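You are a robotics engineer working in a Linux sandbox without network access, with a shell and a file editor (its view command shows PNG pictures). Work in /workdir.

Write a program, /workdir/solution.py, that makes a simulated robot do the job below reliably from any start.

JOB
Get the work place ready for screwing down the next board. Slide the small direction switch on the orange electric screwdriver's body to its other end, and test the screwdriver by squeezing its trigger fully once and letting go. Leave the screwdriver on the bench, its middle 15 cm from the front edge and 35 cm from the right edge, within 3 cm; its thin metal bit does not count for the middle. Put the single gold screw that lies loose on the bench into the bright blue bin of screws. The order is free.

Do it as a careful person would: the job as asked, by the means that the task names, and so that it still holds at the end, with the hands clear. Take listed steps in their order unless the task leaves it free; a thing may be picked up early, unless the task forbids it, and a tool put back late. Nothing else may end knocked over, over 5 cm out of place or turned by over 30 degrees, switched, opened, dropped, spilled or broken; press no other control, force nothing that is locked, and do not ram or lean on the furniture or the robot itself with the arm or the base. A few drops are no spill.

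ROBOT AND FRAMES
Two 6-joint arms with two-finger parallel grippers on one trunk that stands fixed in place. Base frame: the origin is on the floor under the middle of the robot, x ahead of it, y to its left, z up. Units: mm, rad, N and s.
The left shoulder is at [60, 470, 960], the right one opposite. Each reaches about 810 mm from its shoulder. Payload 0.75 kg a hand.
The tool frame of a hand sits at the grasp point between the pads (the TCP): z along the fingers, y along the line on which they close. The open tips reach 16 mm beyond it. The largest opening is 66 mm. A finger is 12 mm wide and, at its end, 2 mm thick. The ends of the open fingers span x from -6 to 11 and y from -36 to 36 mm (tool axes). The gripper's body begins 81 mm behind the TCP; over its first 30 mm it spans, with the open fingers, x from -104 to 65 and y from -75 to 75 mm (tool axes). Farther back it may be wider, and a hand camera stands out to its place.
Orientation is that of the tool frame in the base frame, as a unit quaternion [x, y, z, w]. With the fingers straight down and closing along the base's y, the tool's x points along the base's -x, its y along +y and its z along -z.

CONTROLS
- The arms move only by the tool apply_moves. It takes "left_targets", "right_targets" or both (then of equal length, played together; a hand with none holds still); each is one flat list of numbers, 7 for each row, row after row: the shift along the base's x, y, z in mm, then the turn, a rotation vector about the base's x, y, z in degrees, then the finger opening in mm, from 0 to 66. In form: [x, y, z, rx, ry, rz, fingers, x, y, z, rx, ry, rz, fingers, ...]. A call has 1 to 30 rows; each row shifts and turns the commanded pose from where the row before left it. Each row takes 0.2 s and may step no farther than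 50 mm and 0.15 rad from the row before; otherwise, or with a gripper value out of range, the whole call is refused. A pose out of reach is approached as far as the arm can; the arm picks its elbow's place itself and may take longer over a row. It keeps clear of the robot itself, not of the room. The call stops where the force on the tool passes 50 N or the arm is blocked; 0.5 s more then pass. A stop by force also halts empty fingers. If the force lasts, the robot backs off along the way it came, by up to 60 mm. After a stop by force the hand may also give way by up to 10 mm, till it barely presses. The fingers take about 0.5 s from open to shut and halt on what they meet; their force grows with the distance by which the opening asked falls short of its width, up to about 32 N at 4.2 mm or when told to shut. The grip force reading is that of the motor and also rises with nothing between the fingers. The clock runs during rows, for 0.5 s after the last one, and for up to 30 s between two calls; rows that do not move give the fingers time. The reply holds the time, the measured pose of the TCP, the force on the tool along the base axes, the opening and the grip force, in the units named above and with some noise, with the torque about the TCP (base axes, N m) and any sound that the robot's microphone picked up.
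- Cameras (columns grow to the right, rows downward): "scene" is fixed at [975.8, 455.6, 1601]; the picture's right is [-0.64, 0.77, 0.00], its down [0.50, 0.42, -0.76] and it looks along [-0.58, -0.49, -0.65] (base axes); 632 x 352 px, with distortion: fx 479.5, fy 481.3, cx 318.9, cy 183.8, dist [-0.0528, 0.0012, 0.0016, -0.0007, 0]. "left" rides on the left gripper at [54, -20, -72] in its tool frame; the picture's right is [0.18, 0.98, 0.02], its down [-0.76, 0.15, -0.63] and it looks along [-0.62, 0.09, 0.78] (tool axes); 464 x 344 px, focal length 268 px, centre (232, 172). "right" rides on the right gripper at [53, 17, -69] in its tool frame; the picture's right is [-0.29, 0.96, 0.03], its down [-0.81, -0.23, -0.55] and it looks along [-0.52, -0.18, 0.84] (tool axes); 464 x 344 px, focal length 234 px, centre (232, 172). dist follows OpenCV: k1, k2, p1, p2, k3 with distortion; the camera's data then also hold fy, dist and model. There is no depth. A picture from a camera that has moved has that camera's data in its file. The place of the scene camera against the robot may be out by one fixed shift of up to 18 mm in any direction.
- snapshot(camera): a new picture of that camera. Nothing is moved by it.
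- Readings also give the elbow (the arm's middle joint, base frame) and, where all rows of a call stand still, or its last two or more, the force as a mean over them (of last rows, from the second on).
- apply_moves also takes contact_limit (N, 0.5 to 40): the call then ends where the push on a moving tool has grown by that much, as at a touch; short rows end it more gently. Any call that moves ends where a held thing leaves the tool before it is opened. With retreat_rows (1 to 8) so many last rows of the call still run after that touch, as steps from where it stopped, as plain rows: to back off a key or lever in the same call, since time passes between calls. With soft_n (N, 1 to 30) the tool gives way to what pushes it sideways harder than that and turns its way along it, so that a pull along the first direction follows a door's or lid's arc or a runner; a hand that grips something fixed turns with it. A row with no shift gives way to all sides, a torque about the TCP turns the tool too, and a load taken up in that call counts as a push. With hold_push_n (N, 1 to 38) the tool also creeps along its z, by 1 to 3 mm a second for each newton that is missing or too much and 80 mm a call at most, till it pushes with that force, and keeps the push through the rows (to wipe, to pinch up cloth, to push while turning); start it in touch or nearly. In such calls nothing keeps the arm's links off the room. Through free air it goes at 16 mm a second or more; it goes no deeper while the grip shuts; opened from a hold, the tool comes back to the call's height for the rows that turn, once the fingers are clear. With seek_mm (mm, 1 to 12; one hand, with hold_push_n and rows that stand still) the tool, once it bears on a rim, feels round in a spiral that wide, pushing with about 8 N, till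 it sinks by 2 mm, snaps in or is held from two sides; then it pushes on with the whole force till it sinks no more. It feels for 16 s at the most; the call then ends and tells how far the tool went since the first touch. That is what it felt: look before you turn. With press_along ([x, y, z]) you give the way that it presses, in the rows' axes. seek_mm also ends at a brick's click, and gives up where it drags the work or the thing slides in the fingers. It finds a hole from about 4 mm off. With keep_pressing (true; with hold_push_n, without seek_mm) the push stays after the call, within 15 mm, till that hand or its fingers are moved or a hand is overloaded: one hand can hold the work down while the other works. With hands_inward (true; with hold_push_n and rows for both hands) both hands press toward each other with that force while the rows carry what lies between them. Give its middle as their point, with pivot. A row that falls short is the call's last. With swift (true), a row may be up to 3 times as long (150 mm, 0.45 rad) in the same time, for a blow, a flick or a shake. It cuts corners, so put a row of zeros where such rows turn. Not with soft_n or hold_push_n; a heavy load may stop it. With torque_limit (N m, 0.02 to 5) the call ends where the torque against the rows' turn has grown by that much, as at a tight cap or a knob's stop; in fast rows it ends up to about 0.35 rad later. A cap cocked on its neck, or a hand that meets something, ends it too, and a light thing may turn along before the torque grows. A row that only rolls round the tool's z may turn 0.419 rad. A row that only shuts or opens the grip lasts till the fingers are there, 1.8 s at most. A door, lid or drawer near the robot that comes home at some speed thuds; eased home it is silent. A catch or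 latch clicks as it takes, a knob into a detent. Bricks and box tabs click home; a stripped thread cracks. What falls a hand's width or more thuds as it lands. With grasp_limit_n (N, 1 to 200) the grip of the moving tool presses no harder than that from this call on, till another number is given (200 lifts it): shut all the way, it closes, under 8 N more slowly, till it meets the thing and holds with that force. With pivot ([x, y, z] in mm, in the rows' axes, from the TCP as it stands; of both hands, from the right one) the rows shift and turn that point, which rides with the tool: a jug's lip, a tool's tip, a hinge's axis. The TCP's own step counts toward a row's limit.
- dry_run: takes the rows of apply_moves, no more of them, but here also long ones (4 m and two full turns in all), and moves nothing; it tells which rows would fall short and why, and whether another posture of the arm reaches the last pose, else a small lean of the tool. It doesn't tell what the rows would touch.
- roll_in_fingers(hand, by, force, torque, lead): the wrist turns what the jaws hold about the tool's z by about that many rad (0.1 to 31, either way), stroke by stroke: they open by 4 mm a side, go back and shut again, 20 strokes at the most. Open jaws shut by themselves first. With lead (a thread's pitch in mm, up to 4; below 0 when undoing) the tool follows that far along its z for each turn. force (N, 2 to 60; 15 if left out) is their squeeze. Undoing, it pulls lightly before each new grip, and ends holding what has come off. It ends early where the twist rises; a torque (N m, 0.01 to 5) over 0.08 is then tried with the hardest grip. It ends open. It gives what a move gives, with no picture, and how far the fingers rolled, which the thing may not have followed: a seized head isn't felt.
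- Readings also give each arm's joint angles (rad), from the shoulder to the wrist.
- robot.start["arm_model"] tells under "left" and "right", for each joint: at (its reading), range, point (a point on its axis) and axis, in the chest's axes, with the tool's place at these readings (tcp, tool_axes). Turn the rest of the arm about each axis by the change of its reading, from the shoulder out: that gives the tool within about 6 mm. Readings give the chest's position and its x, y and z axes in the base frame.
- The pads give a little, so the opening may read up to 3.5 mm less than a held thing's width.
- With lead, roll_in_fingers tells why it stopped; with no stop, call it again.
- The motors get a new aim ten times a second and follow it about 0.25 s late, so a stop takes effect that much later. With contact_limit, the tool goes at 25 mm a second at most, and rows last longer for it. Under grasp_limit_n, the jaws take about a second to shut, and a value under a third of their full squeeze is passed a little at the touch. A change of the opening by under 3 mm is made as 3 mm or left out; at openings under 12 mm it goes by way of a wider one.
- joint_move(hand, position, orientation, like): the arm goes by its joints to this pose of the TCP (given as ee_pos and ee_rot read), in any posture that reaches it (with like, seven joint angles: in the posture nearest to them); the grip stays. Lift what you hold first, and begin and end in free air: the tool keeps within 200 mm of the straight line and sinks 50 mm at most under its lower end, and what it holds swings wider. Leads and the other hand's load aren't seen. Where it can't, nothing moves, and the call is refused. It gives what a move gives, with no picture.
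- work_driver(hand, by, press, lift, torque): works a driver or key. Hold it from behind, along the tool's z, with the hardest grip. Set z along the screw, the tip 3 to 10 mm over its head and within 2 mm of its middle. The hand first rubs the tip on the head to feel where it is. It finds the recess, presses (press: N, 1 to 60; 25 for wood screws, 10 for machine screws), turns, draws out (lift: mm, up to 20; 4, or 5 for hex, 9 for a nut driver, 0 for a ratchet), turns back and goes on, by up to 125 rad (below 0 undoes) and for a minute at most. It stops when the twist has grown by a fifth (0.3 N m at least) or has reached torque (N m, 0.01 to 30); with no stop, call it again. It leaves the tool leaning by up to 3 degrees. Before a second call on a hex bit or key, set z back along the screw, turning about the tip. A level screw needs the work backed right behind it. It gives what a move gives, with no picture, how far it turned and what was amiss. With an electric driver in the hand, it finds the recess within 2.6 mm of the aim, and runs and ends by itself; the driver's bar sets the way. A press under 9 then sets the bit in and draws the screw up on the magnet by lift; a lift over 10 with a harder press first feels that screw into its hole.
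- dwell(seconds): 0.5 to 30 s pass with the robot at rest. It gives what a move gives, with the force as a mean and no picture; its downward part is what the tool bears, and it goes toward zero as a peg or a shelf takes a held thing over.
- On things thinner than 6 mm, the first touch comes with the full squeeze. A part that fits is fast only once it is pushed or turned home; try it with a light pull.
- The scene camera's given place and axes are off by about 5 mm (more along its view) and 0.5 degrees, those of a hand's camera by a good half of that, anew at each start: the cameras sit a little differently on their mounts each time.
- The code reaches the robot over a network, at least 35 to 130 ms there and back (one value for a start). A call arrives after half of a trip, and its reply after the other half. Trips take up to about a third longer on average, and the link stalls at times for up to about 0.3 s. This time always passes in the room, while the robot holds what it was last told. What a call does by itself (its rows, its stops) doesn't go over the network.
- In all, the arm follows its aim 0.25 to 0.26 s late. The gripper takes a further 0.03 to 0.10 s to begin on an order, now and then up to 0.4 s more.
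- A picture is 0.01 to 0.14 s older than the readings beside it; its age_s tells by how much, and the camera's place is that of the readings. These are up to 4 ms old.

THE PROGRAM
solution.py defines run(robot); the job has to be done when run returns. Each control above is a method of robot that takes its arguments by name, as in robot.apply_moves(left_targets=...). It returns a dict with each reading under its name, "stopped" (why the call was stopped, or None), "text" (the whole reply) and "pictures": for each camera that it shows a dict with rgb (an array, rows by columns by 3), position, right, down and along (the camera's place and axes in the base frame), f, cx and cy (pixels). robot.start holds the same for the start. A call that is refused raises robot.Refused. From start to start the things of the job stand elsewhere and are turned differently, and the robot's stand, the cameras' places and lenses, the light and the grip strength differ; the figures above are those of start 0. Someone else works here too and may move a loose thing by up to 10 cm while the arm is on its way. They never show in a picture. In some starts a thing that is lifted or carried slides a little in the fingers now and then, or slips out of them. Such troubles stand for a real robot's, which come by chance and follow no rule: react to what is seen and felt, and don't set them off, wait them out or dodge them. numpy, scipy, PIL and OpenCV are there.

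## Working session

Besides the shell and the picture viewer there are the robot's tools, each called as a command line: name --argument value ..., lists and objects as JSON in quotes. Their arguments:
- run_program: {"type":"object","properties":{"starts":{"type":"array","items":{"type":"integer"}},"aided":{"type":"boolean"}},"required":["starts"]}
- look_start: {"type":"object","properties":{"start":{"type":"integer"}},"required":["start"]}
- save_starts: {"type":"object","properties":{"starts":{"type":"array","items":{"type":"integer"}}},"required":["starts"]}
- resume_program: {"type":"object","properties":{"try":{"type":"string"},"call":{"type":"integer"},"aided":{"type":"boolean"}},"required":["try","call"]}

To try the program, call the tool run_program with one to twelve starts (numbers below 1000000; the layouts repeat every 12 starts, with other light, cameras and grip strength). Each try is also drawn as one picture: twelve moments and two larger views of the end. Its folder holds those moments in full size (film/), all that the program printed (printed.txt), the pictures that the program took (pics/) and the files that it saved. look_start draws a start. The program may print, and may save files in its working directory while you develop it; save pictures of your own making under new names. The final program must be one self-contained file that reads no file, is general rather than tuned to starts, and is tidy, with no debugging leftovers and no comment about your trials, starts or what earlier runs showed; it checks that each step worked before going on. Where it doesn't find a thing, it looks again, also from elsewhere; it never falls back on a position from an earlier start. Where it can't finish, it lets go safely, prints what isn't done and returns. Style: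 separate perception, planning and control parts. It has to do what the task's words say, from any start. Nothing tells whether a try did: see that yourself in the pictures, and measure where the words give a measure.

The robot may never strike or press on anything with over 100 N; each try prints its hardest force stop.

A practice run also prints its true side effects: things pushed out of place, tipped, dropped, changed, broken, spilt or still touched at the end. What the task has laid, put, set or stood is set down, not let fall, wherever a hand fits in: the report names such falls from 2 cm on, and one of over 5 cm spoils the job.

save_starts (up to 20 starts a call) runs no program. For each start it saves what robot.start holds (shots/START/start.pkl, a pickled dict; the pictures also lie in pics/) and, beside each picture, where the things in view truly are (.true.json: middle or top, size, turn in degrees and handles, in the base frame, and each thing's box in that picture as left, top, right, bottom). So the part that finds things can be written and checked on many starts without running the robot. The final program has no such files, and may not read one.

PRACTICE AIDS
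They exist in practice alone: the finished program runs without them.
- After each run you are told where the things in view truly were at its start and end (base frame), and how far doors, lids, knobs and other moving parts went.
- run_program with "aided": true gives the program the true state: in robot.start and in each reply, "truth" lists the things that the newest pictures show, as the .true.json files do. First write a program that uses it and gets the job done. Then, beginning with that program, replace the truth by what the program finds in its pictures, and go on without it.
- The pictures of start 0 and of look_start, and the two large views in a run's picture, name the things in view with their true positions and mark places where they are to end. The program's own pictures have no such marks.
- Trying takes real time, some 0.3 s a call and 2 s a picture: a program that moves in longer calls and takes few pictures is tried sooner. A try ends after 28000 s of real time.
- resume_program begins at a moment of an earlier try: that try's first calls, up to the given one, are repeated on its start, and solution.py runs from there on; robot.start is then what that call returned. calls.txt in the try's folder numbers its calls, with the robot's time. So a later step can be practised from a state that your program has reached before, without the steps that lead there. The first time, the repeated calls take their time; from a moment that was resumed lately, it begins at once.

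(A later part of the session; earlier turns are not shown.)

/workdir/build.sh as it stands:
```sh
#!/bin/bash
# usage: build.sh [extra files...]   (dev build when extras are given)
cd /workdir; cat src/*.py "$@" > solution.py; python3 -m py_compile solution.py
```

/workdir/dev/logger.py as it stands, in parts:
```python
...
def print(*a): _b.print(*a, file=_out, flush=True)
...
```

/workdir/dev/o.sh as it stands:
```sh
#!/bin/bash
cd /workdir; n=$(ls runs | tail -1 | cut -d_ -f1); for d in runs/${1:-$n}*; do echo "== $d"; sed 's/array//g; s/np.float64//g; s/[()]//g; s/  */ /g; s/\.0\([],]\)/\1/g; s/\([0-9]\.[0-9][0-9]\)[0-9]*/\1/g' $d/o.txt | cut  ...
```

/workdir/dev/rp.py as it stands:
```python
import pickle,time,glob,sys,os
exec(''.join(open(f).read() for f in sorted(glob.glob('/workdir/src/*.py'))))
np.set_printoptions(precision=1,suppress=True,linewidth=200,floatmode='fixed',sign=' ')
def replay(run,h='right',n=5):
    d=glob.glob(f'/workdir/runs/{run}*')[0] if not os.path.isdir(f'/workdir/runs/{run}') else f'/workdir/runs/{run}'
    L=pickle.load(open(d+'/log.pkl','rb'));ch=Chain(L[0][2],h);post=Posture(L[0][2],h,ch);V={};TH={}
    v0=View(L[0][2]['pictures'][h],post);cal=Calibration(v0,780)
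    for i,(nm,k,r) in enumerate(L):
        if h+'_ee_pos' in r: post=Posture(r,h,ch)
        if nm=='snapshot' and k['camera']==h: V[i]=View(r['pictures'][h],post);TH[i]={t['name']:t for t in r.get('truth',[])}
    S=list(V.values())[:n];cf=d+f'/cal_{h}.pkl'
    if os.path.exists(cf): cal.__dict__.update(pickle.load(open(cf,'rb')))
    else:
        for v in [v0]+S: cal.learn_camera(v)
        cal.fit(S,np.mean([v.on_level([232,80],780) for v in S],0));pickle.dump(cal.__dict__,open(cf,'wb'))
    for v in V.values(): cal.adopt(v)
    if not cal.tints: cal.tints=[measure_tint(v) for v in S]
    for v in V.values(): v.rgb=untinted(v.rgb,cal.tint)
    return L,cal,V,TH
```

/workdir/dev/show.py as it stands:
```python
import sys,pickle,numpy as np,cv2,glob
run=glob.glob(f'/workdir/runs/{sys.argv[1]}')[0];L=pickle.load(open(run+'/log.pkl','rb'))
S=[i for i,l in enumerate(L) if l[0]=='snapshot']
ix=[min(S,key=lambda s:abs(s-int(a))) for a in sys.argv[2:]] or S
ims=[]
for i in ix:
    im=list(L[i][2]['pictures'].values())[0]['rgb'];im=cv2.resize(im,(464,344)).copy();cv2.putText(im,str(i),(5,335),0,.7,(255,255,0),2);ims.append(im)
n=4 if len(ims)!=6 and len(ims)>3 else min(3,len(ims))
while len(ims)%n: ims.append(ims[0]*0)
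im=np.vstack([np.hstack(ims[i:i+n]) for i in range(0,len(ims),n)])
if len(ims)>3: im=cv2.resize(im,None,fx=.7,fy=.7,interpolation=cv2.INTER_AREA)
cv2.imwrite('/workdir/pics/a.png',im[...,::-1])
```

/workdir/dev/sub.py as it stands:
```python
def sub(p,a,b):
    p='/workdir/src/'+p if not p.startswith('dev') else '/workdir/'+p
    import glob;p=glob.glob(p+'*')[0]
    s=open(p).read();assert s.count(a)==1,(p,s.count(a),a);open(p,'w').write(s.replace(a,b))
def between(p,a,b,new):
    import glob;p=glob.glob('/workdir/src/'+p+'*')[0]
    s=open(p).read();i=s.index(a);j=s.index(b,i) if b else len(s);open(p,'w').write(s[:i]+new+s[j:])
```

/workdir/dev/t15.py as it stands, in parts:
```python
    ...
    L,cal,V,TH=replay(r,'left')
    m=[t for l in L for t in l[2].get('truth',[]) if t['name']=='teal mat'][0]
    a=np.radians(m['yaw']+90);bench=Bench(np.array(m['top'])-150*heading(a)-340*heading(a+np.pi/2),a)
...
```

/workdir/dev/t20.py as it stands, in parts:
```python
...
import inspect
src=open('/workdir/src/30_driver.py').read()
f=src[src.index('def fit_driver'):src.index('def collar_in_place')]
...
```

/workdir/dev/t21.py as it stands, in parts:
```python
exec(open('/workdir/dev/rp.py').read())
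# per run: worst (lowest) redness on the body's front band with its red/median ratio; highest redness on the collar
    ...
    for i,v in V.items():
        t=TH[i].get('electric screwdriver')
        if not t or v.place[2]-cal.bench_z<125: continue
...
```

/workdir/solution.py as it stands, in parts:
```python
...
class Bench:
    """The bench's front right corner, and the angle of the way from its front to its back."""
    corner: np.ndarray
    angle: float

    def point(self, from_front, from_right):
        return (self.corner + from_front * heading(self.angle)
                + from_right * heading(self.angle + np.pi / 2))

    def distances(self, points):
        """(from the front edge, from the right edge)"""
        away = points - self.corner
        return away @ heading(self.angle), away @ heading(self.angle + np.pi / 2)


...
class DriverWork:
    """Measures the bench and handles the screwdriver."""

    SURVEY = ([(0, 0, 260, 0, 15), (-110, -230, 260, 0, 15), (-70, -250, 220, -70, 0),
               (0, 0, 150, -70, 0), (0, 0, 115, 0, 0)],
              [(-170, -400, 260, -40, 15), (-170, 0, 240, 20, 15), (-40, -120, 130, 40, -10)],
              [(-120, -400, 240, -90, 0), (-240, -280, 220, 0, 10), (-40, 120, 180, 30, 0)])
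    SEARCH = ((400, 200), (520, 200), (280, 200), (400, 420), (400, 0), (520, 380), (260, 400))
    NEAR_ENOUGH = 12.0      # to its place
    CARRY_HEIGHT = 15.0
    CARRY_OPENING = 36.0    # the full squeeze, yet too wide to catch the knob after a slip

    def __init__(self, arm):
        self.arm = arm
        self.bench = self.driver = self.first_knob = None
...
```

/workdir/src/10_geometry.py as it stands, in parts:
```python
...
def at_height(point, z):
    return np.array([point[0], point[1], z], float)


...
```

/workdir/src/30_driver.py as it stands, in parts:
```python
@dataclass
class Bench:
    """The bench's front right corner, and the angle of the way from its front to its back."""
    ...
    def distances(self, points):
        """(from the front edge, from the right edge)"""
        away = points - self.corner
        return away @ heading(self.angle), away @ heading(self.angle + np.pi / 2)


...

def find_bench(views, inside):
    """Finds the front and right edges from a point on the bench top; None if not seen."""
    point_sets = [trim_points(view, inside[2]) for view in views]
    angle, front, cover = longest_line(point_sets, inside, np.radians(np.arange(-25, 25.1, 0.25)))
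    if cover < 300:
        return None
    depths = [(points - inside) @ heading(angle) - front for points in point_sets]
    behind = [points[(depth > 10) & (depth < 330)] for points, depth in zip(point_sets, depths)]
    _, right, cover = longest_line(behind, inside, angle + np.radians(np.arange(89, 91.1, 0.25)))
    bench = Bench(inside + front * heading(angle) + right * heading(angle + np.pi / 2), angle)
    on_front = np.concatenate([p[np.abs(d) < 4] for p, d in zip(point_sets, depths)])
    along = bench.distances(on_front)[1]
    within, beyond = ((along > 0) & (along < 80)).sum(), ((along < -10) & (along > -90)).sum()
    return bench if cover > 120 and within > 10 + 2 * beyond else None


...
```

```bash
cd /workdir && ./build.sh; python3 dev/ev.py; python3 dev/reg.py $(ls runs | tail -1 | cut -c1-3)
```

```text
031_start123 calls 197 Fmax 31 drv +1,-0 dz -1,-0 screw [0, -4, 22] trig 38.5 clicks 2 DONE
031_start127 calls 180 Fmax 27 drv +3,+4 dz +2,-5 screw [-5, -4, 23] trig 39.6 clicks 2 DONE
031_start132 calls 190 Fmax 29 drv +1,-2 dz +2,-3 screw [-5, -2, 23] trig 39.2 clicks 2 DONE
031_start133 calls 178 Fmax 26 drv +0,+2 dz -0,+2 screw [-4, -1, 23] trig 39.7 clicks 2 DONE
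031_start134 calls 193 Fmax 32 drv -2,-2 dz -5,+0 screw [-5, -6, 24] trig 39.2 clicks 2 DONE
031_start137 calls 190 Fmax 27 drv -2,-1 dz -1,-3 screw [-7, 1, 24] trig 39.1 clicks 2 DONE
031_start141 calls 189 Fmax 26 drv +3,-1 dz -0,+4 screw [5, -2, 24] trig 39.7 clicks 2 DONE
031_start70 calls 184 Fmax 28 drv +1,+2 dz +1,-5 screw [-2, 3, 23] trig 39.8 clicks 2 DONE
031_start123 KKK--KKKKCKKKKKKCK     BB-----B--B-B  15 6 23 39 | false 3 3 3 3 3 3 2 5 4 4 4 3
031_start127 -KK--KKKKCKKKKKKCK     B-B----BBBBBB  12 5 11 29 | false 2 4 4 3 2 3 2 5 4 4
031_start132 KKKK-KKKKCKKKKKKCK     B-B----B--B-B  35 15 37 44 | false 2 4 5 4 4 3 4 3 3 3 4 2 2
031_start133 KKK--KKKKCKKKKKKCK     -BB-B--BB-BBB  29 53 44 56 | false 20 3 3 3 4 2 4 3 3 2 2 4 3 2 2
031_start134 KKK--KK-KKKKCKKKKKKCK  BB-----B--B-B  24 17 35 46 | false 4 8 2 4 3 3 2 4 4 3 3 5 5 3 5 5 4 3
031_start137 KKK--KK-K-KKCKKKKKKCK  B-B----B--B-B  13 4 13 30 | false 4 3 2 2
031_start141 KKKg-KK-K-KKCKKKKKKCK  -BB-BBBBB-BBB  9 30 12 22 34 | false 2 4 3 4 3 2 4 2
031_start70 KKK--KKKKCKKKKKKCK     B-B----B--BBB  5 25 19 39 | false 3 2 3 3
{'guess': 100, 'fit': 116, 'knob': 116, 'n': 137, 'collar': np.int64(16), 'ncollar': 16, 'bin': 52, 'false bin': 0, 'screw': 33, 'false screw': 84}
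```

```bash
cd /workdir && for r in 134 137 141; do python3 dev/t20.py 031_start$r | sed 's/np.int64//g; s/np.float64//g; s/array//' | sed -n 8,12p; cp pics/a.png pics/a$r.png; done; python3 -c "
import cv2,numpy as np
cv2.imwrite('/workdir/pics/a.png',np.hstack([cv2.imread(f'/workdir/pics/a{r}.png')[:200,928:] for r in (134,137)]+[cv2.imread('/workdir/pics/a141.png')[200:,:464]]))"
```

```text
15 204 True True ring 33.2 (([-1.8,  7.2,  0.7, 23.3]), (0), (498), (92), (1.0))
17 352 False False ring 0.0 None
19 334 True True ring 34.2 (([-1.1,  8.4,  0.6, 24.1]), (0), (236), (38), (1.0))
21 210 True False ring 0.0 (([-1.3,  7.8,  1.0, 24.0]), (0), (261), (16), (1.0))
95 219 True True ring 33.8 (([-1.2,  7.1,  0.7, 23.3]), (0), (450), (85), (1.0))
15 209 True True ring 57.6 (([-2.9,  3.1,  0.6, 23.4]), (0), (434), (85), (1.0))
17 350 False False ring 0.0 None
19 332 True True ring 47.8 (([-3.1,  4.7,  1.0, 24.3]), (0), (242), (40), (1.0))
21 206 False False ring 0.0 ('few', 14, (130), (108), (0))
95 215 True True ring 48.9 (([-3.0,  2.8,  0.6, 23.6]), (0), (455), (86), (1.0))
15 220 True True ring 50.9 (([-2.2,  2.3,  0.1, 23.6]), (0), (417), (75), (1.0))
17 355 False False ring 0.0 None
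19 340 True True ring 36.4 (([-2.2,  3.9,  0.6, 24.4]), (0), (230), (38), (1.0))
21 213 False False ring 0.0 ('few', 14, (162), (56), (0))
94 221 True True ring 48.2 (([-2.1,  2.6,  0.2, 23.7]), (0), (403), (76), (1.0))
```

View /workdir/pics/a.png

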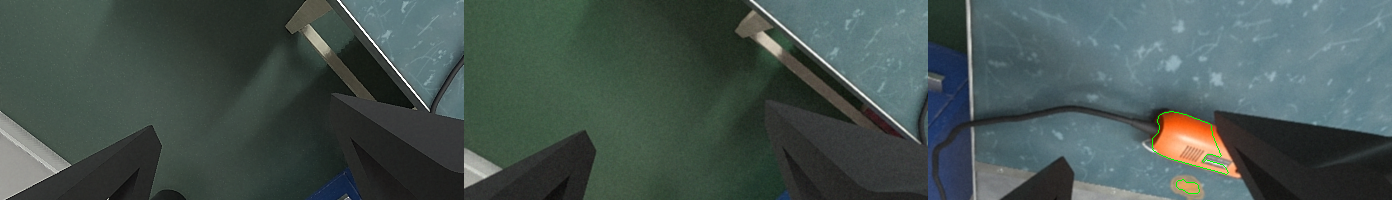

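```bash
cd /workdir && cat > dev/t22.py <<'E'
exec(open('/workdir/dev/rp.py').read())
src=open('/workdir/src/30_driver.py').read()
f=src[src.index('def find_bench'):src.index('@dataclass\nclass Driver')]
f=f.replace('    if cover < 300:\n        return None','    c0=cover').replace('return bench if cover > 120 and within > 10 + 2 * beyond else None','return bench,"front %4.0f right %4.0f within %3d beyond %3d %s"%(c0,cover,within,beyond,"ok" if c0>=300 and cover > 120 and within > 10 + 2 * beyond else "NO")')
exec(f)
for r in sorted(sum([glob.glob('/workdir/runs/'+a+'*') for a in sys.argv[1:]],[])):
    r=os.path.basename(r)
    L,cal,V,TH=replay(r,'right');first=min(i for i,l in enumerate(L) if l[1].get('camera')=='left')
    S=[v for i,v in V.items() if i<first]
    t=[t for l in L for t in l[2].get('truth',[]) if t['name']=='electric screwdriver'][0];m=[t for l in L for t in l[2].get('truth',[]) if t['name']=='teal mat'][0]
    o=r.ljust(13)
    for n in sorted({len(S)-3 if len(S)>8 else len(S),len(S)}):
        b,s=find_bench(S[2:n],at_height(t['centre'],cal.bench_z));o+=s+' %.0f,%.0f | '%b.distances(np.array(m['top']))
    print(o,flush=True)
E
python3 dev/t22.py 013 014 019 031; python3 dev/show.py 031_start137 7 9 11 13
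```

```text
013_start40  front  592 right  884 within 177 beyond   0 ok 152,333 | front  712 right  912 within 177 beyond   0 ok 152,333 | 
013_start41  front  428 right 1244 within 201 beyond   0 ok 152,337 | front  496 right 1240 within 203 beyond   0 ok 150,337 | 
013_start42  front  732 right 1056 within 161 beyond   0 ok 142,348 | front  844 right 1092 within 161 beyond   0 ok 142,348 | 
013_start43  front  616 right  688 within 141 beyond   0 ok 163,339 | front  676 right  732 within 146 beyond   0 ok 163,339 | 
013_start44  front  824 right  516 within 164 beyond   0 ok 148,341 | front  948 right  520 within 169 beyond   0 ok 148,341 | 
013_start45  front  732 right 1824 within 158 beyond   0 ok 149,337 | front  860 right 1860 within 160 beyond   0 ok 149,337 | 
014_start46  front  580 right  776 within 217 beyond   0 ok 151,339 | front  660 right  776 within 217 beyond   0 ok 151,339 | 
014_start47  front  532 right 1248 within 306 beyond   8 ok 158,334 | front  636 right 1256 within 308 beyond   6 ok 160,334 | 
014_start48  front  560 right  168 within 192 beyond 386 NO 63,57 | front  644 right 1108 within 185 beyond   0 ok 150,331 | 
014_start49  front  356 right 1156 within 220 beyond   0 ok 153,339 | front  596 right 1152 within 235 beyond   0 ok 151,339 | 
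014_start50  front  404 right 1136 within 265 beyond   0 ok 152,332 | front  524 right 1172 within 269 beyond   0 ok 152,332 | 
014_start51  front  472 right  180 within 326 beyond 249 NO 66,167 | front  568 right  188 within 433 beyond 275 NO 66,167 | 
014_start52  front  568 right 1036 within 210 beyond   0 ok 152,333 | front  700 right 1148 within 210 beyond   0 ok 152,333 | 
014_start53  front  712 right 1348 within 317 beyond   0 ok 150,337 | front  796 right 1380 within 314 beyond   0 ok 152,337 | 
014_start54  front  980 right  704 within 134 beyond   0 ok 140,348 | front 1216 right  776 within 138 beyond   0 ok 140,348 | 
014_start55  front  788 right  692 within 126 beyond   0 ok 167,335 | front  872 right  716 within 127 beyond   0 ok 165,334 | 
014_start56  front  692 right  436 within 120 beyond   0 ok 150,343 | front  828 right  440 within 123 beyond   0 ok 150,343 | 
014_start57  front  520 right  160 within 273 beyond 428 NO 63,137 | front  664 right  196 within 597 beyond   0 ok -26,220 | 
019_start60  front  352 right  728 within 219 beyond   0 ok 150,331 | 
019_start63  front  460 right 1156 within 200 beyond   0 ok 152,350 | 
019_start68  front  720 right  492 within  82 beyond   0 ok 150,341 | 
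019_start70  front  656 right  772 within 204 beyond   0 ok 151,337 | 
019_start73  front  296 right  972 within 185 beyond   0 NO 150,339 | 
019_start74  front  248 right  796 within 184 beyond   0 NO 150,334 | front  576 right 1224 within 297 beyond   0 ok 150,334 | 
019_start76  front  480 right  676 within 225 beyond   0 ok 152,334 | 
019_start81  front  344 right 1140 within 241 beyond   0 ok 149,339 | 
031_start123 front  316 right 1028 within 258 beyond   4 ok 149,352 | 
031_start127 front  468 right  516 within 112 beyond   0 ok 165,336 | 
031_start132 front  384 right  804 within 290 beyond   0 ok 150,331 | 
031_start133 front  336 right 1104 within 217 beyond   0 ok 150,339 | 
031_start134 front  232 right  108 within 110 beyond  94 NO 126,283 | front  572 right 1356 within 204 beyond   0 ok 152,334 | 
031_start137 front  300 right  896 within 255 beyond   0 ok 149,337 | front  800 right 1416 within 339 beyond   0 ok 152,337 | 
031_start141 front  296 right 1092 within 206 beyond   0 NO 150,339 | front  852 right 1688 within 329 beyond   0 ok 149,339 | 
031_start70  front  668 right  760 within 204 beyond   0 ok 151,335 | 
```

View /workdir/pics/a.png

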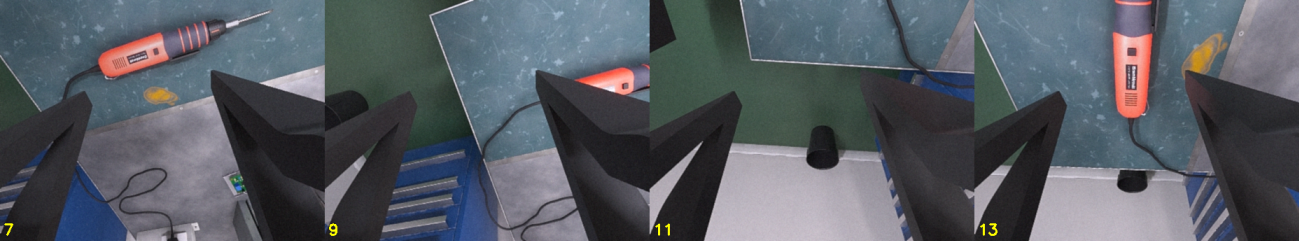

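```bash
cd /workdir && python3 - <<'E'
exec(open('/workdir/dev/sub.py').read())
sub('70','''    SURVEY = ([(0, 0, 260, 0, 15), (-110, -230, 260, 0, 15), (-70, -250, 220, -70, 0),
               (0, 0, 150, -70, 0), (0, 0, 115, 0, 0)],
              [(-170, -400, 260, -40, 15), (-170, 0, 240, 20, 15), (-40, -120, 130, 40, -10)],
''','''    SURVEY = ([(0, 0, 260, 0, 15), (-170, 0, 240, 20, 15), (-110, -230, 260, 0, 15),
               (-70, -250, 220, -70, 0), (0, 0, 150, -70, 0), (0, 0, 115, 0, 0)],
              [(-170, -400, 260, -40, 15), (-190, -180, 220, 0, 15), (-40, -120, 130, 40, -10)],
''')
sub('30','    if cover < 300:\n','    if cover < Bench.LEAST_COVER:\n')
sub('30','return bench if cover > 120 and','return bench if cover >= Bench.LEAST_COVER and')
sub('30','''    corner: np.ndarray
    angle: float

''','''    corner: np.ndarray
    angle: float

    LEAST_COVER = 300.0     # length of each edge that the views must show, added up

''')
E
./build.sh; awk 'length>100{print FILENAME":"FNR": "length": "$0}' src/*.py; python3 -c "import solution"; grep -n -i "truth\|open(\|pickle\|print(" solution.py; cp -r src backup/src_032; cp solution.py backup/solution_032.py; md5sum solution.py
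```

```text
1407:    print("\n".join(undone) or "The job is done.")
0fb668a29fa7f1b89b978caac966f573  solution.py
```

run_program --starts '[2400,3601,4802,6003,7204,8405,9606,10807,12008,13209,14410,15611]' --aided false

```text
start 2400: the program ran to its end; ended at 251 s after 193 calls; force stops 0; side effects: none; picture: runs/032_start2400/film.png
truly, at the start (base frame, mm): screwdriver trigger middle [585.0, -261.0, 804.0], turned to -0.0 degrees (shut 0.0, open 6.0); electric screwdriver middle [560.0, -306.0, 804.0], turned -93.0 degrees; teal mat top [542.0, -291.0, 782.0], turned -93.0 degrees; bright blue parts bin middle [474.0, 282.0, 805.0], turned -55.0 degrees; screwdriver bit middle [566.0, -164.0, 804.0], turned to -0.0 degrees (shut 0.0, open 360.0); torque ring middle [563.0, -205.0, 804.0], turned to -0.0 degrees (shut -60.0, open 60.0)
truly, at the end (base frame, mm): screwdriver trigger middle [569.0, -233.0, 804.0], turned to -0.0 degrees (shut 0.0, open 6.0); electric screwdriver middle [546.0, -280.0, 804.0], turned -91.0 degrees; thin stray screw middle [478.0, 281.0, 806.0], turned 151.0 degrees; bright blue parts bin middle [474.0, 282.0, 805.0], turned -55.0 degrees; torque ring middle [545.0, -178.0, 804.0], turned to 0.0 degrees (shut -60.0, open 60.0); screwdriver bit middle [546.0, -137.0, 804.0], turned to -11191.3 degrees (shut 0.0, open 360.0)
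truly, parts that move: screwdriver trigger turns from 0 (shut) to 6 (open) degrees: -0 at the start, -0 to 6 on the way, -0 at the end; screwdriver bit turns from 0 (shut) to 360 (open) degrees: -0 at the start, -11191.3 to -0 on the way, -11191.3 at the end; torque ring turns from -60 (shut) to 60 (open) degrees: -0 at the start, -0 to -0 on the way, 0 at the end; direction switch slides from 0 (shut) to 9 (open) mm: 0 at the start, 0 to 9 on the way, 9 at the end; air screwdriver bit turns from 0 (shut) to 360 (open) degrees: 0 at the start, 0 to 0 on the way, 0 at the end
The job is done.

start 3601: the program ran to its end; ended at 230 s after 181 calls; force stops 0; side effects: none; picture: runs/032_start3601/film.png
truly, at the start (base frame, mm): direction switch middle [368.0, -399.0, 824.0], slid to 0.0 (shut 0.0, open 9.0); screwdriver trigger middle [396.0, -358.0, 800.0], turned to -0.0 degrees (shut 0.0, open 6.0); electric screwdriver middle [371.0, -403.0, 800.0], turned -94.0 degrees; teal mat top [358.0, -318.0, 778.0], turned -94.0 degrees; bright blue parts bin middle [440.0, 155.0, 801.0], turned 127.0 degrees; torque ring middle [374.0, -302.0, 800.0], turned to -0.0 degrees (shut -60.0, open 60.0); screwdriver bit middle [377.0, -261.0, 800.0], turned to -0.0 degrees (shut 0.0, open 360.0); dark blue parts bin middle [670.0, 643.0, 798.0], turned -95.0 degrees
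truly, at the end (base frame, mm): direction switch middle [358.0, -310.0, 824.0], slid to 9.0 (shut 0.0, open 9.0); screwdriver trigger middle [385.0, -259.0, 800.0], turned to -0.0 degrees (shut 0.0, open 6.0); electric screwdriver middle [361.0, -305.0, 800.0], turned -92.0 degrees; teal mat top [358.0, -318.0, 778.0], turned -94.0 degrees; thin stray screw middle [444.0, 153.0, 801.0], turned -36.0 degrees; bright blue parts bin middle [440.0, 155.0, 801.0], turned 127.0 degrees; torque ring middle [362.0, -204.0, 800.0], turned to -0.0 degrees (shut -60.0, open 60.0); screwdriver bit middle [363.0, -163.0, 800.0], turned to -12386.8 degrees (shut 0.0, open 360.0); screwdriver cord middle [641.0, -569.0, 784.0]; power board middle [694.0, 260.0, 818.0], turned -91.0 degrees
truly, parts that move: direction switch slides from 0 (shut) to 9 (open) mm: 0 at the start, 0 to 9 on the way, 9 at the end; screwdriver trigger turns from 0 (shut) to 6 (open) degrees: -0 at the start, -0 to 6 on the way, -0 at the end; torque ring turns from -60 (shut) to 60 (open) degrees: -0 at the start, -0 to -0 on the way, -0 at the end; screwdriver bit turns from 0 (shut) to 360 (open) degrees: -0 at the start, -12386.8 to -0 on the way, -12386.8 at the end; air screwdriver bit turns from 0 (shut) to 360 (open) degrees: 0 at the start, 0 to 0 on the way, 0 at the end; air screwdriver lever turns from 0 (shut) to 6 (open) degrees: -0 at the start, -0 to -0 on the way, -0 at the end
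The job is done.

start 4802: the program ran to its end; ended at 246 s after 190 calls; force stops 0; side effects: none; picture: runs/032_start4802/film.png
truly, at the start (base frame, mm): direction switch middle [499.0, -312.0, 829.0], slid to 0.0 (shut 0.0, open 9.0); screwdriver trigger middle [528.0, -270.0, 805.0], turned to -0.0 degrees (shut 0.0, open 6.0); electric screwdriver middle [502.0, -316.0, 805.0], turned -94.0 degrees; teal mat top [487.0, -248.0, 783.0], turned -94.0 degrees; bright blue parts bin middle [538.0, 332.0, 806.0], turned -75.0 degrees; torque ring middle [506.0, -215.0, 805.0], turned to 0.0 degrees (shut -60.0, open 60.0); screwdriver bit middle [509.0, -174.0, 805.0], turned to -0.0 degrees (shut 0.0, open 360.0)
truly, at the end (base frame, mm): direction switch middle [482.0, -244.0, 829.0], slid to 9.0 (shut 0.0, open 9.0); screwdriver trigger middle [509.0, -193.0, 805.0], turned to -0.0 degrees (shut 0.0, open 6.0); electric screwdriver middle [485.0, -239.0, 805.0], turned -92.0 degrees; teal mat top [487.0, -248.0, 783.0], turned -94.0 degrees; thin stray screw middle [538.0, 333.0, 809.0], turned -51.0 degrees; bright blue parts bin middle [538.0, 332.0, 806.0], turned -75.0 degrees; torque ring middle [486.0, -138.0, 805.0], turned to 0.0 degrees (shut -60.0, open 60.0); screwdriver bit middle [488.0, -96.0, 805.0], turned to -11082.8 degrees (shut 0.0, open 360.0)
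truly, parts that move: direction switch slides from 0 (shut) to 9 (open) mm: 0 at the start, 0 to 9 on the way, 9 at the end; screwdriver trigger turns from 0 (shut) to 6 (open) degrees: -0 at the start, -0 to 6 on the way, -0 at the end; torque ring turns from -60 (shut) to 60 (open) degrees: 0 at the start, 0 to 0 on the way, 0 at the end; screwdriver bit turns from 0 (shut) to 360 (open) degrees: -0 at the start, -11082.8 to -0 on the way, -11082.8 at the end; air screwdriver bit turns from 0 (shut) to 360 (open) degrees: 0 at the start, 0 to 0 on the way, 0 at the end
The job is done.

start 6003: the program ran to its end; ended at 288 s after 217 calls; force stops 0; side effects: none; picture: runs/032_start6003/film.png
truly, at the start (base frame, mm): screwdriver trigger middle [607.0, -270.0, 796.0], turned to -0.0 degrees (shut 0.0, open 6.0); electric screwdriver middle [589.0, -318.0, 796.0], turned -86.0 degrees; teal mat top [547.0, -245.0, 774.0], turned -86.0 degrees; thin stray screw middle [434.0, 119.0, 776.0], turned -86.0 degrees; bright blue parts bin middle [590.0, 284.0, 797.0], turned 74.0 degrees; screwdriver bit middle [575.0, -176.0, 796.0], turned to -0.0 degrees (shut 0.0, open 360.0)
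truly, at the end (base frame, mm): screwdriver trigger middle [562.0, -183.0, 796.0], turned to -0.0 degrees (shut 0.0, open 6.0); electric screwdriver middle [546.0, -232.0, 796.0], turned -83.0 degrees; thin stray screw middle [595.0, 280.0, 798.0], turned -34.0 degrees; bright blue parts bin middle [590.0, 284.0, 797.0], turned 74.0 degrees; torque ring middle [531.0, -132.0, 796.0], turned to 0.0 degrees (shut -60.0, open 60.0); screwdriver bit middle [526.0, -91.0, 796.0], turned to -11315.2 degrees (shut 0.0, open 360.0)
truly, parts that move: screwdriver trigger turns from 0 (shut) to 6 (open) degrees: -0 at the start, -0 to 6 on the way, -0 at the end; screwdriver bit turns from 0 (shut) to 360 (open) degrees: -0 at the start, -11315.2 to -0 on the way, -11315.2 at the end; torque ring turns from -60 (shut) to 60 (open) degrees: -0 at the start, -0 to -0 on the way, 0 at the end; direction switch slides from 0 (shut) to 9 (open) mm: 0 at the start, 0 to 9 on the way, 9 at the end; air screwdriver bit turns from 0 (shut) to 360 (open) degrees: 0 at the start, 0 to 0 on the way, 0 at the end; air screwdriver lever turns from 0 (shut) to 6 (open) degrees: -0 at the start, -0 to -0 on the way, -0 at the end
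The job is done.

start 7204: the program ran to its end; ended at 243 s after 193 calls; force stops 0; side effects: none; picture: runs/032_start7204/film.png
truly, at the start (base frame, mm): screwdriver trigger middle [536.0, -203.0, 795.0], turned to -0.0 degrees (shut 0.0, open 6.0); electric screwdriver middle [515.0, -250.0, 795.0], turned -89.0 degrees; teal mat top [497.0, -230.0, 773.0], turned -89.0 degrees; bright blue parts bin middle [429.0, 285.0, 796.0], turned -59.0 degrees; screwdriver bit middle [509.0, -108.0, 795.0], turned to 0.0 degrees (shut 0.0, open 360.0); torque ring middle [510.0, -149.0, 795.0], turned to -0.0 degrees (shut -60.0, open 60.0)
truly, at the end (base frame, mm): direction switch middle [496.0, -226.0, 819.0], slid to 9.0 (shut 0.0, open 9.0); screwdriver trigger middle [518.0, -172.0, 795.0], turned to -0.0 degrees (shut 0.0, open 6.0); electric screwdriver middle [499.0, -220.0, 795.0], turned -87.0 degrees; teal mat top [497.0, -230.0, 773.0], turned -89.0 degrees; thin stray screw middle [421.0, 285.0, 798.0], turned -61.0 degrees; bright blue parts bin middle [429.0, 285.0, 796.0], turned -59.0 degrees; torque ring middle [490.0, -120.0, 795.0], turned to 0.0 degrees (shut -60.0, open 60.0)
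truly, parts that move: screwdriver trigger turns from 0 (shut) to 6 (open) degrees: -0 at the start, -0 to 6 on the way, -0 at the end; screwdriver bit turns from 0 (shut) to 360 (open) degrees: 0 at the start, -14948.8 to 0 on the way, -14948.8 at the end; torque ring turns from -60 (shut) to 60 (open) degrees: -0 at the start, -0 to -0 on the way, 0 at the end; direction switch slides from 0 (shut) to 9 (open) mm: 0 at the start, 0 to 9 on the way, 9 at the end; air screwdriver bit turns from 0 (shut) to 360 (open) degrees: 0 at the start, 0 to 0 on the way, 0 at the end
The job is done.

start 8405: the program ran to its end; ended at 236 s after 185 calls; force stops 0; side effects: none; picture: runs/032_start8405/film.png
truly, at the start (base frame, mm): direction switch middle [470.0, -319.0, 819.0], slid to 0.0 (shut 0.0, open 9.0); screwdriver trigger middle [492.0, -274.0, 795.0], turned to -0.0 degrees (shut 0.0, open 6.0); electric screwdriver middle [474.0, -323.0, 795.0], turned -85.0 degrees; teal mat top [421.0, -266.0, 773.0], turned -85.0 degrees; thin stray screw middle [302.0, 96.0, 775.0], turned -85.0 degrees; bright blue parts bin middle [297.0, 316.0, 796.0], turned 40.0 degrees; torque ring middle [462.0, -222.0, 795.0], turned to 0.0 degrees (shut -60.0, open 60.0); screwdriver bit middle [458.0, -181.0, 795.0], turned to -0.0 degrees (shut 0.0, open 360.0)
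truly, at the end (base frame, mm): direction switch middle [416.0, -262.0, 819.0], slid to 9.0 (shut 0.0, open 9.0); screwdriver trigger middle [436.0, -208.0, 795.0], turned to -0.0 degrees (shut 0.0, open 6.0); electric screwdriver middle [419.0, -257.0, 795.0], turned -84.0 degrees; teal mat top [421.0, -266.0, 773.0], turned -85.0 degrees; thin stray screw middle [295.0, 312.0, 795.0], turned 60.0 degrees; bright blue parts bin middle [297.0, 316.0, 796.0], turned 40.0 degrees; torque ring middle [405.0, -156.0, 795.0], turned to 0.0 degrees (shut -60.0, open 60.0); power board middle [665.0, 356.0, 813.0], turned -82.0 degrees; screwdriver bit middle [400.0, -115.0, 795.0], turned to -11016.4 degrees (shut 0.0, open 360.0); aluminium chassis plate middle [687.0, 335.0, 821.0], turned -82.0 degrees
truly, parts that move: direction switch slides from 0 (shut) to 9 (open) mm: 0 at the start, 0 to 9 on the way, 9 at the end; screwdriver trigger turns from 0 (shut) to 6 (open) degrees: -0 at the start, -0 to 6 on the way, -0 at the end; torque ring turns from -60 (shut) to 60 (open) degrees: 0 at the start, 0 to 0 on the way, 0 at the end; screwdriver bit turns from 0 (shut) to 360 (open) degrees: -0 at the start, -11016.4 to -0 on the way, -11016.4 at the end; air screwdriver bit turns from 0 (shut) to 360 (open) degrees: 0 at the start, 0 to 0 on the way, 0 at the end
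The job is done.

start 9606: the program ran to its end; ended at 244 s after 184 calls; force stops 0; side effects: none; picture: runs/032_start9606/film.png
truly, at the start (base frame, mm): direction switch middle [428.0, -127.0, 828.0], slid to 0.0 (shut 0.0, open 9.0); screwdriver trigger middle [453.0, -83.0, 803.0], turned to -0.0 degrees (shut 0.0, open 6.0); electric screwdriver middle [432.0, -131.0, 803.0], turned -89.0 degrees; teal mat top [405.0, -196.0, 781.0], turned -89.0 degrees; bright blue parts bin middle [386.0, 379.0, 804.0], turned -91.0 degrees; torque ring middle [426.0, -30.0, 803.0], turned to -0.0 degrees (shut -60.0, open 60.0); screwdriver bit middle [425.0, 12.0, 803.0], turned to -0.0 degrees (shut 0.0, open 360.0)
truly, at the end (base frame, mm): direction switch middle [399.0, -189.0, 828.0], slid to 9.0 (shut 0.0, open 9.0); screwdriver trigger middle [421.0, -136.0, 803.0], turned to -0.0 degrees (shut 0.0, open 6.0); electric screwdriver middle [402.0, -184.0, 803.0], turned -86.0 degrees; teal mat top [405.0, -196.0, 781.0], turned -89.0 degrees; thin stray screw middle [384.0, 384.0, 805.0], turned -89.0 degrees; bright blue parts bin middle [386.0, 379.0, 804.0], turned -91.0 degrees; power board middle [691.0, 408.0, 821.0], turned -86.0 degrees; torque ring middle [392.0, -84.0, 803.0], turned to -0.0 degrees (shut -60.0, open 60.0); screwdriver bit middle [390.0, -42.0, 803.0], turned to -11937.8 degrees (shut 0.0, open 360.0); aluminium chassis plate middle [712.0, 385.0, 829.0], turned -86.0 degrees
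truly, parts that move: direction switch slides from 0 (shut) to 9 (open) mm: 0 at the start, 0 to 9 on the way, 9 at the end; screwdriver trigger turns from 0 (shut) to 6 (open) degrees: -0 at the start, -0 to 6 on the way, -0 at the end; torque ring turns from -60 (shut) to 60 (open) degrees: -0 at the start, -0 to -0 on the way, -0 at the end; screwdriver bit turns from 0 (shut) to 360 (open) degrees: -0 at the start, -11937.8 to -0 on the way, -11937.8 at the end; air screwdriver bit turns from 0 (shut) to 360 (open) degrees: 0 at the start, 0 to 0 on the way, 0 at the end; air screwdriver lever turns from 0 (shut) to 6 (open) degrees: -0 at the start, -0 to -0 on the way, -0 at the end
The job is done.

start 10807: the program ran to its end; ended at 232 s after 182 calls; force stops 0; side effects: none; picture: runs/032_start10807/film.png
truly, at the start (base frame, mm): direction switch middle [429.0, -135.0, 828.0], slid to 0.0 (shut 0.0, open 9.0); screwdriver trigger middle [452.0, -91.0, 804.0], turned to -0.0 degrees (shut 0.0, open 6.0); electric screwdriver middle [432.0, -139.0, 804.0], turned -87.0 degrees; teal mat top [387.0, -236.0, 782.0], turned -87.0 degrees; thin stray screw middle [282.0, 131.0, 784.0], turned -87.0 degrees; bright blue parts bin middle [309.0, 215.0, 805.0], turned -142.0 degrees; screwdriver bit middle [422.0, 3.0, 804.0], turned to -0.0 degrees (shut 0.0, open 360.0); torque ring middle [424.0, -39.0, 804.0], turned to -0.0 degrees (shut -60.0, open 60.0); screwdriver cord middle [700.0, -423.0, 787.0]
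truly, at the end (base frame, mm): direction switch middle [383.0, -231.0, 828.0], slid to 9.0 (shut 0.0, open 9.0); screwdriver trigger middle [404.0, -177.0, 804.0], turned to -0.0 degrees (shut 0.0, open 6.0); electric screwdriver middle [386.0, -226.0, 804.0], turned -85.0 degrees; teal mat top [387.0, -236.0, 782.0], turned -87.0 degrees; thin stray screw middle [308.0, 219.0, 805.0], turned 57.0 degrees; bright blue parts bin middle [309.0, 215.0, 805.0], turned -142.0 degrees; torque ring middle [375.0, -126.0, 804.0], turned to 0.0 degrees (shut -60.0, open 60.0); power board middle [654.0, 377.0, 821.0], turned -84.0 degrees; screwdriver bit middle [371.0, -84.0, 804.0], turned to -11589.2 degrees (shut 0.0, open 360.0); screwdriver cord middle [693.0, -444.0, 787.0]; aluminium chassis plate middle [676.0, 355.0, 829.0], turned -84.0 degrees
truly, parts that move: direction switch slides from 0 (shut) to 9 (open) mm: 0 at the start, 0 to 9 on the way, 9 at the end; screwdriver trigger turns from 0 (shut) to 6 (open) degrees: -0 at the start, -0 to 6 on the way, -0 at the end; screwdriver bit turns from 0 (shut) to 360 (open) degrees: -0 at the start, -11589.2 to -0 on the way, -11589.2 at the end; torque ring turns from -60 (shut) to 60 (open) degrees: -0 at the start, -0 to -0 on the way, 0 at the end; air screwdriver bit turns from 0 (shut) to 360 (open) degrees: 0 at the start, 0 to 0 on the way, 0 at the end
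The job is done.

start 12008: the program ran to its end; ended at 246 s after 185 calls; force stops 0; side effects: none; picture: runs/032_start12008/film.png
truly, at the start (base frame, mm): direction switch middle [443.0, -149.0, 819.0], slid to 0.0 (shut 0.0, open 9.0); screwdriver trigger middle [467.0, -105.0, 795.0], turned to -0.0 degrees (shut 0.0, open 6.0); electric screwdriver middle [446.0, -153.0, 795.0], turned -88.0 degrees; teal mat top [400.0, -262.0, 773.0], turned -88.0 degrees; thin stray screw middle [301.0, 106.0, 775.0], turned -88.0 degrees; bright blue parts bin middle [299.0, 211.0, 796.0], turned -104.0 degrees; screwdriver bit middle [438.0, -10.0, 795.0], turned to -0.0 degrees (shut 0.0, open 360.0); torque ring middle [440.0, -52.0, 795.0], turned to -0.0 degrees (shut -60.0, open 60.0)
truly, at the end (base frame, mm): direction switch middle [399.0, -254.0, 819.0], slid to 9.0 (shut 0.0, open 9.0); screwdriver trigger middle [420.0, -200.0, 795.0], turned to -0.0 degrees (shut 0.0, open 6.0); electric screwdriver middle [402.0, -248.0, 795.0], turned -85.0 degrees; teal mat top [400.0, -262.0, 773.0], turned -88.0 degrees; thin stray screw middle [302.0, 213.0, 797.0], turned -89.0 degrees; bright blue parts bin middle [299.0, 211.0, 796.0], turned -104.0 degrees; torque ring middle [391.0, -148.0, 795.0], turned to -0.0 degrees (shut -60.0, open 60.0); screwdriver bit middle [388.0, -107.0, 795.0], turned to -13066.8 degrees (shut 0.0, open 360.0); power board middle [678.0, 346.0, 812.0], turned -85.0 degrees; screwdriver cord middle [699.0, -489.0, 778.0]
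truly, parts that move: direction switch slides from 0 (shut) to 9 (open) mm: 0 at the start, 0 to 9 on the way, 9 at the end; screwdriver trigger turns from 0 (shut) to 6 (open) degrees: -0 at the start, -0 to 6 on the way, -0 at the end; screwdriver bit turns from 0 (shut) to 360 (open) degrees: -0 at the start, -13066.8 to -0 on the way, -13066.8 at the end; torque ring turns from -60 (shut) to 60 (open) degrees: -0 at the start, -0 to -0 on the way, -0 at the end; air screwdriver bit turns from 0 (shut) to 360 (open) degrees: 0 at the start, 0 to 0 on the way, 0 at the end
The job is done.

start 13209: the program ran to its end; ended at 239 s after 186 calls; force stops 0; side effects: none; picture: runs/032_start13209/film.png
truly, at the start (base frame, mm): direction switch middle [440.0, -389.0, 817.0], slid to 0.0 (shut 0.0, open 9.0); screwdriver trigger middle [466.0, -347.0, 792.0], turned to -0.0 degrees (shut 0.0, open 6.0); electric screwdriver middle [443.0, -394.0, 792.0], turned -91.0 degrees; teal mat top [393.0, -307.0, 770.0], turned -91.0 degrees; bright blue parts bin middle [456.0, 68.0, 793.0], turned -33.0 degrees; torque ring middle [442.0, -292.0, 792.0], turned to 0.0 degrees (shut -60.0, open 60.0); screwdriver bit middle [443.0, -251.0, 792.0], turned to -0.0 degrees (shut 0.0, open 360.0); dark blue parts bin middle [664.0, 665.0, 790.0], turned -93.0 degrees; power board middle [705.0, 284.0, 810.0], turned -88.0 degrees
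truly, at the end (base frame, mm): direction switch middle [394.0, -298.0, 817.0], slid to 9.0 (shut 0.0, open 9.0); screwdriver trigger middle [418.0, -246.0, 792.0], turned to -0.0 degrees (shut 0.0, open 6.0); electric screwdriver middle [397.0, -293.0, 792.0], turned -89.0 degrees; teal mat top [393.0, -307.0, 770.0], turned -91.0 degrees; thin stray screw middle [452.0, 69.0, 793.0], turned 152.0 degrees; bright blue parts bin middle [456.0, 68.0, 793.0], turned -33.0 degrees; torque ring middle [392.0, -192.0, 792.0], turned to -0.0 degrees (shut -60.0, open 60.0); screwdriver bit middle [391.0, -151.0, 792.0], turned to -13149.8 degrees (shut 0.0, open 360.0); power board middle [705.0, 284.0, 810.0], turned -88.0 degrees
truly, parts that move: direction switch slides from 0 (shut) to 9 (open) mm: 0 at the start, 0 to 9 on the way, 9 at the end; screwdriver trigger turns from 0 (shut) to 6 (open) degrees: -0 at the start, -0 to 6 on the way, -0 at the end; torque ring turns from -60 (shut) to 60 (open) degrees: 0 at the start, 0 to 0 on the way, -0 at the end; screwdriver bit turns from 0 (shut) to 360 (open) degrees: -0 at the start, -13149.8 to -0 on the way, -13149.8 at the end; air screwdriver bit turns from 0 (shut) to 360 (open) degrees: 0 at the start, 0 to 0 on the way, 0 at the end; air screwdriver lever turns from 0 (shut) to 6 (open) degrees: -0 at the start, -0 to -0 on the way, -0 at the end
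The job is done.

start 14410: the program ran to its end; ended at 245 s after 190 calls; force stops 0; side effects: none; picture: runs/032_start14410/film.png
truly, at the start (base frame, mm): screwdriver trigger middle [542.0, -248.0, 805.0], turned to -0.0 degrees (shut 0.0, open 6.0); electric screwdriver middle [524.0, -297.0, 805.0], turned -85.0 degrees; teal mat top [481.0, -313.0, 784.0], turned -85.0 degrees; thin stray screw middle [363.0, 50.0, 786.0], turned -85.0 degrees; bright blue parts bin middle [406.0, 242.0, 806.0], turned -72.0 degrees; screwdriver bit middle [508.0, -155.0, 805.0], turned to -0.0 degrees (shut 0.0, open 360.0); torque ring middle [512.0, -196.0, 805.0], turned to -0.0 degrees (shut -60.0, open 60.0)
truly, at the end (base frame, mm): screwdriver trigger middle [494.0, -255.0, 805.0], turned to -0.0 degrees (shut 0.0, open 6.0); electric screwdriver middle [480.0, -305.0, 805.0], turned -81.0 degrees; teal mat top [481.0, -313.0, 784.0], turned -85.0 degrees; thin stray screw middle [400.0, 238.0, 806.0], turned -165.0 degrees; bright blue parts bin middle [406.0, 242.0, 806.0], turned -72.0 degrees; torque ring middle [461.0, -205.0, 805.0], turned to -0.0 degrees (shut -60.0, open 60.0); screwdriver bit middle [455.0, -164.0, 805.0], turned to -15499.0 degrees (shut 0.0, open 360.0)
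truly, parts that move: screwdriver trigger turns from 0 (shut) to 6 (open) degrees: -0 at the start, -0 to 6 on the way, -0 at the end; screwdriver bit turns from 0 (shut) to 360 (open) degrees: -0 at the start, -15499 to -0 on the way, -15499 at the end; torque ring turns from -60 (shut) to 60 (open) degrees: -0 at the start, -0 to -0 on the way, -0 at the end; direction switch slides from 0 (shut) to 9 (open) mm: 0 at the start, 0 to 9 on the way, 9 at the end; air screwdriver bit turns from 0 (shut) to 360 (open) degrees: 0 at the start, 0 to 0 on the way, 0 at the end
The job is done.

start 15611: the program ran to its end; ended at 234 s after 186 calls; force stops 0; side effects: none; picture: runs/032_start15611/film.png
truly, at the start (base frame, mm): screwdriver trigger middle [482.0, -257.0, 802.0], turned to -0.0 degrees (shut 0.0, open 6.0); electric screwdriver middle [463.0, -305.0, 802.0], turned -86.0 degrees; teal mat top [439.0, -205.0, 780.0], turned -86.0 degrees; bright blue parts bin middle [383.0, 318.0, 803.0], turned -92.0 degrees; screwdriver bit middle [451.0, -163.0, 802.0], turned to -0.0 degrees (shut 0.0, open 360.0); torque ring middle [454.0, -204.0, 802.0], turned to 0.0 degrees (shut -60.0, open 60.0)
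truly, at the end (base frame, mm): direction switch middle [434.0, -202.0, 826.0], slid to 9.0 (shut 0.0, open 9.0); screwdriver trigger middle [453.0, -147.0, 802.0], turned to -0.0 degrees (shut 0.0, open 6.0); electric screwdriver middle [437.0, -196.0, 802.0], turned -83.0 degrees; teal mat top [439.0, -205.0, 780.0], turned -86.0 degrees; thin stray screw middle [376.0, 323.0, 805.0], turned -88.0 degrees; bright blue parts bin middle [383.0, 318.0, 803.0], turned -92.0 degrees; power board middle [699.0, 410.0, 820.0], turned -83.0 degrees; torque ring middle [422.0, -96.0, 802.0], turned to -0.0 degrees (shut -60.0, open 60.0)
truly, parts that move: screwdriver trigger turns from 0 (shut) to 6 (open) degrees: -0 at the start, -0 to 6 on the way, -0 at the end; screwdriver bit turns from 0 (shut) to 360 (open) degrees: -0 at the start, -11904.6 to -0 on the way, -11904.6 at the end; torque ring turns from -60 (shut) to 60 (open) degrees: 0 at the start, 0 to 0 on the way, -0 at the end; direction switch slides from 0 (shut) to 9 (open) mm: 0 at the start, 0 to 9 on the way, 9 at the end; air screwdriver bit turns from 0 (shut) to 360 (open) degrees: 0 at the start, 0 to 0 on the way, 0 at the end; air screwdriver lever turns from 0 (shut) to 6 (open) degrees: -0 at the start, -0 to -0 on the way, -0 at the end
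The job is done.
```

```bash
cd /workdir && md5sum solution.py backup/solution_032.py && ls runs | tail -15 && ls runs/032_start6003 && cat runs/032_start6003/printed.txt && ls runs/032_start6003/pics | tr '\n' ' ' && echo && ls runs/032_start2400/pics | tr '\n' ' '
```

```text
0fb668a29fa7f1b89b978caac966f573  solution.py
0fb668a29fa7f1b89b978caac966f573  backup/solution_032.py
031_start137
031_start141
031_start70
032_start10807
032_start12008
032_start13209
032_start14410
032_start15611
032_start2400
032_start3601
032_start4802
032_start6003
032_start7204
032_start8405
032_start9606
calls.txt
film
film.png
pics
printed.txt
solution.py
The job is done.
000_left.json 000_left.png 000_right.json 000_right.png 000_scene.json 000_scene.png 004_right.json 004_right.png 006_right.json 006_right.png 008_right.json 008_right.png 011_right.json 011_right.png 013_right.json 013_right.png 016_right.json 016_right.png 018_right.json 018_right.png 021_right.json 021_right.png 025_left.json 025_left.png 027_left.json 027_left.png 030_left.json 030_left.png 032_left.json 032_left.png 035_left.json 035_left.png 037_left.json 037_left.png 039_left.json 039_left.png 042_left.json 042_left.png 044_left.json 044_left.png 056_left.json 056_left.png 087_left.json 087_left.png 092_left.json 092_left.png 101_left.json 101_left.png 121_left.json 121_left.png 123_left.json 123_left.png 127_right.json 127_right.png 134_right.json 134_right.png 143_right.json 143_right.png 173_right.json 173_right.png 176_right.json 176_right.png 185_right.json 185_right.png 222_right.json 222_right.png 224_right.json 224_right.png 233_right.json 233_right.png 242_right.json 242_right.png 250_right.json 250_right.png 
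000_left.json 000_left.png 000_right.json 000_right.png 000_scene.json 000_scene.png 004_right.json 004_right.png 006_right.json 006_right.png 008_right.json 008_right.png 011_right.json 011_right.png 013_right.json 013_right.png 016_right.json 016_right.png 018_right.json 018_right.png 021_right.json 021_right.png 025_left.json 025_left.png 027_left.json 027_left.png 030_left.json 030_left.png 032_left.json 032_left.png 035_left.json 035_left.png 037_left.json 037_left.png 039_left.json 039_left.png 042_left.json 042_left.png 044_left.json 044_left.png 056_left.json 056_left.png 083_left.json 083_left.png 104_left.json 104_left.png 107_left.json 107_left.png 110_right.json 110_right.png 117_right.json 117_right.png 126_right.json 126_right.png 152_right.json 152_right.png 154_right.json 154_right.png 163_right.json 163_right.png 199_right.json 199_right.png 201_right.json 201_right.png 208_right.json 208_right.png 215_right.json 215_right.png 223_right.json 223_right.png 
```

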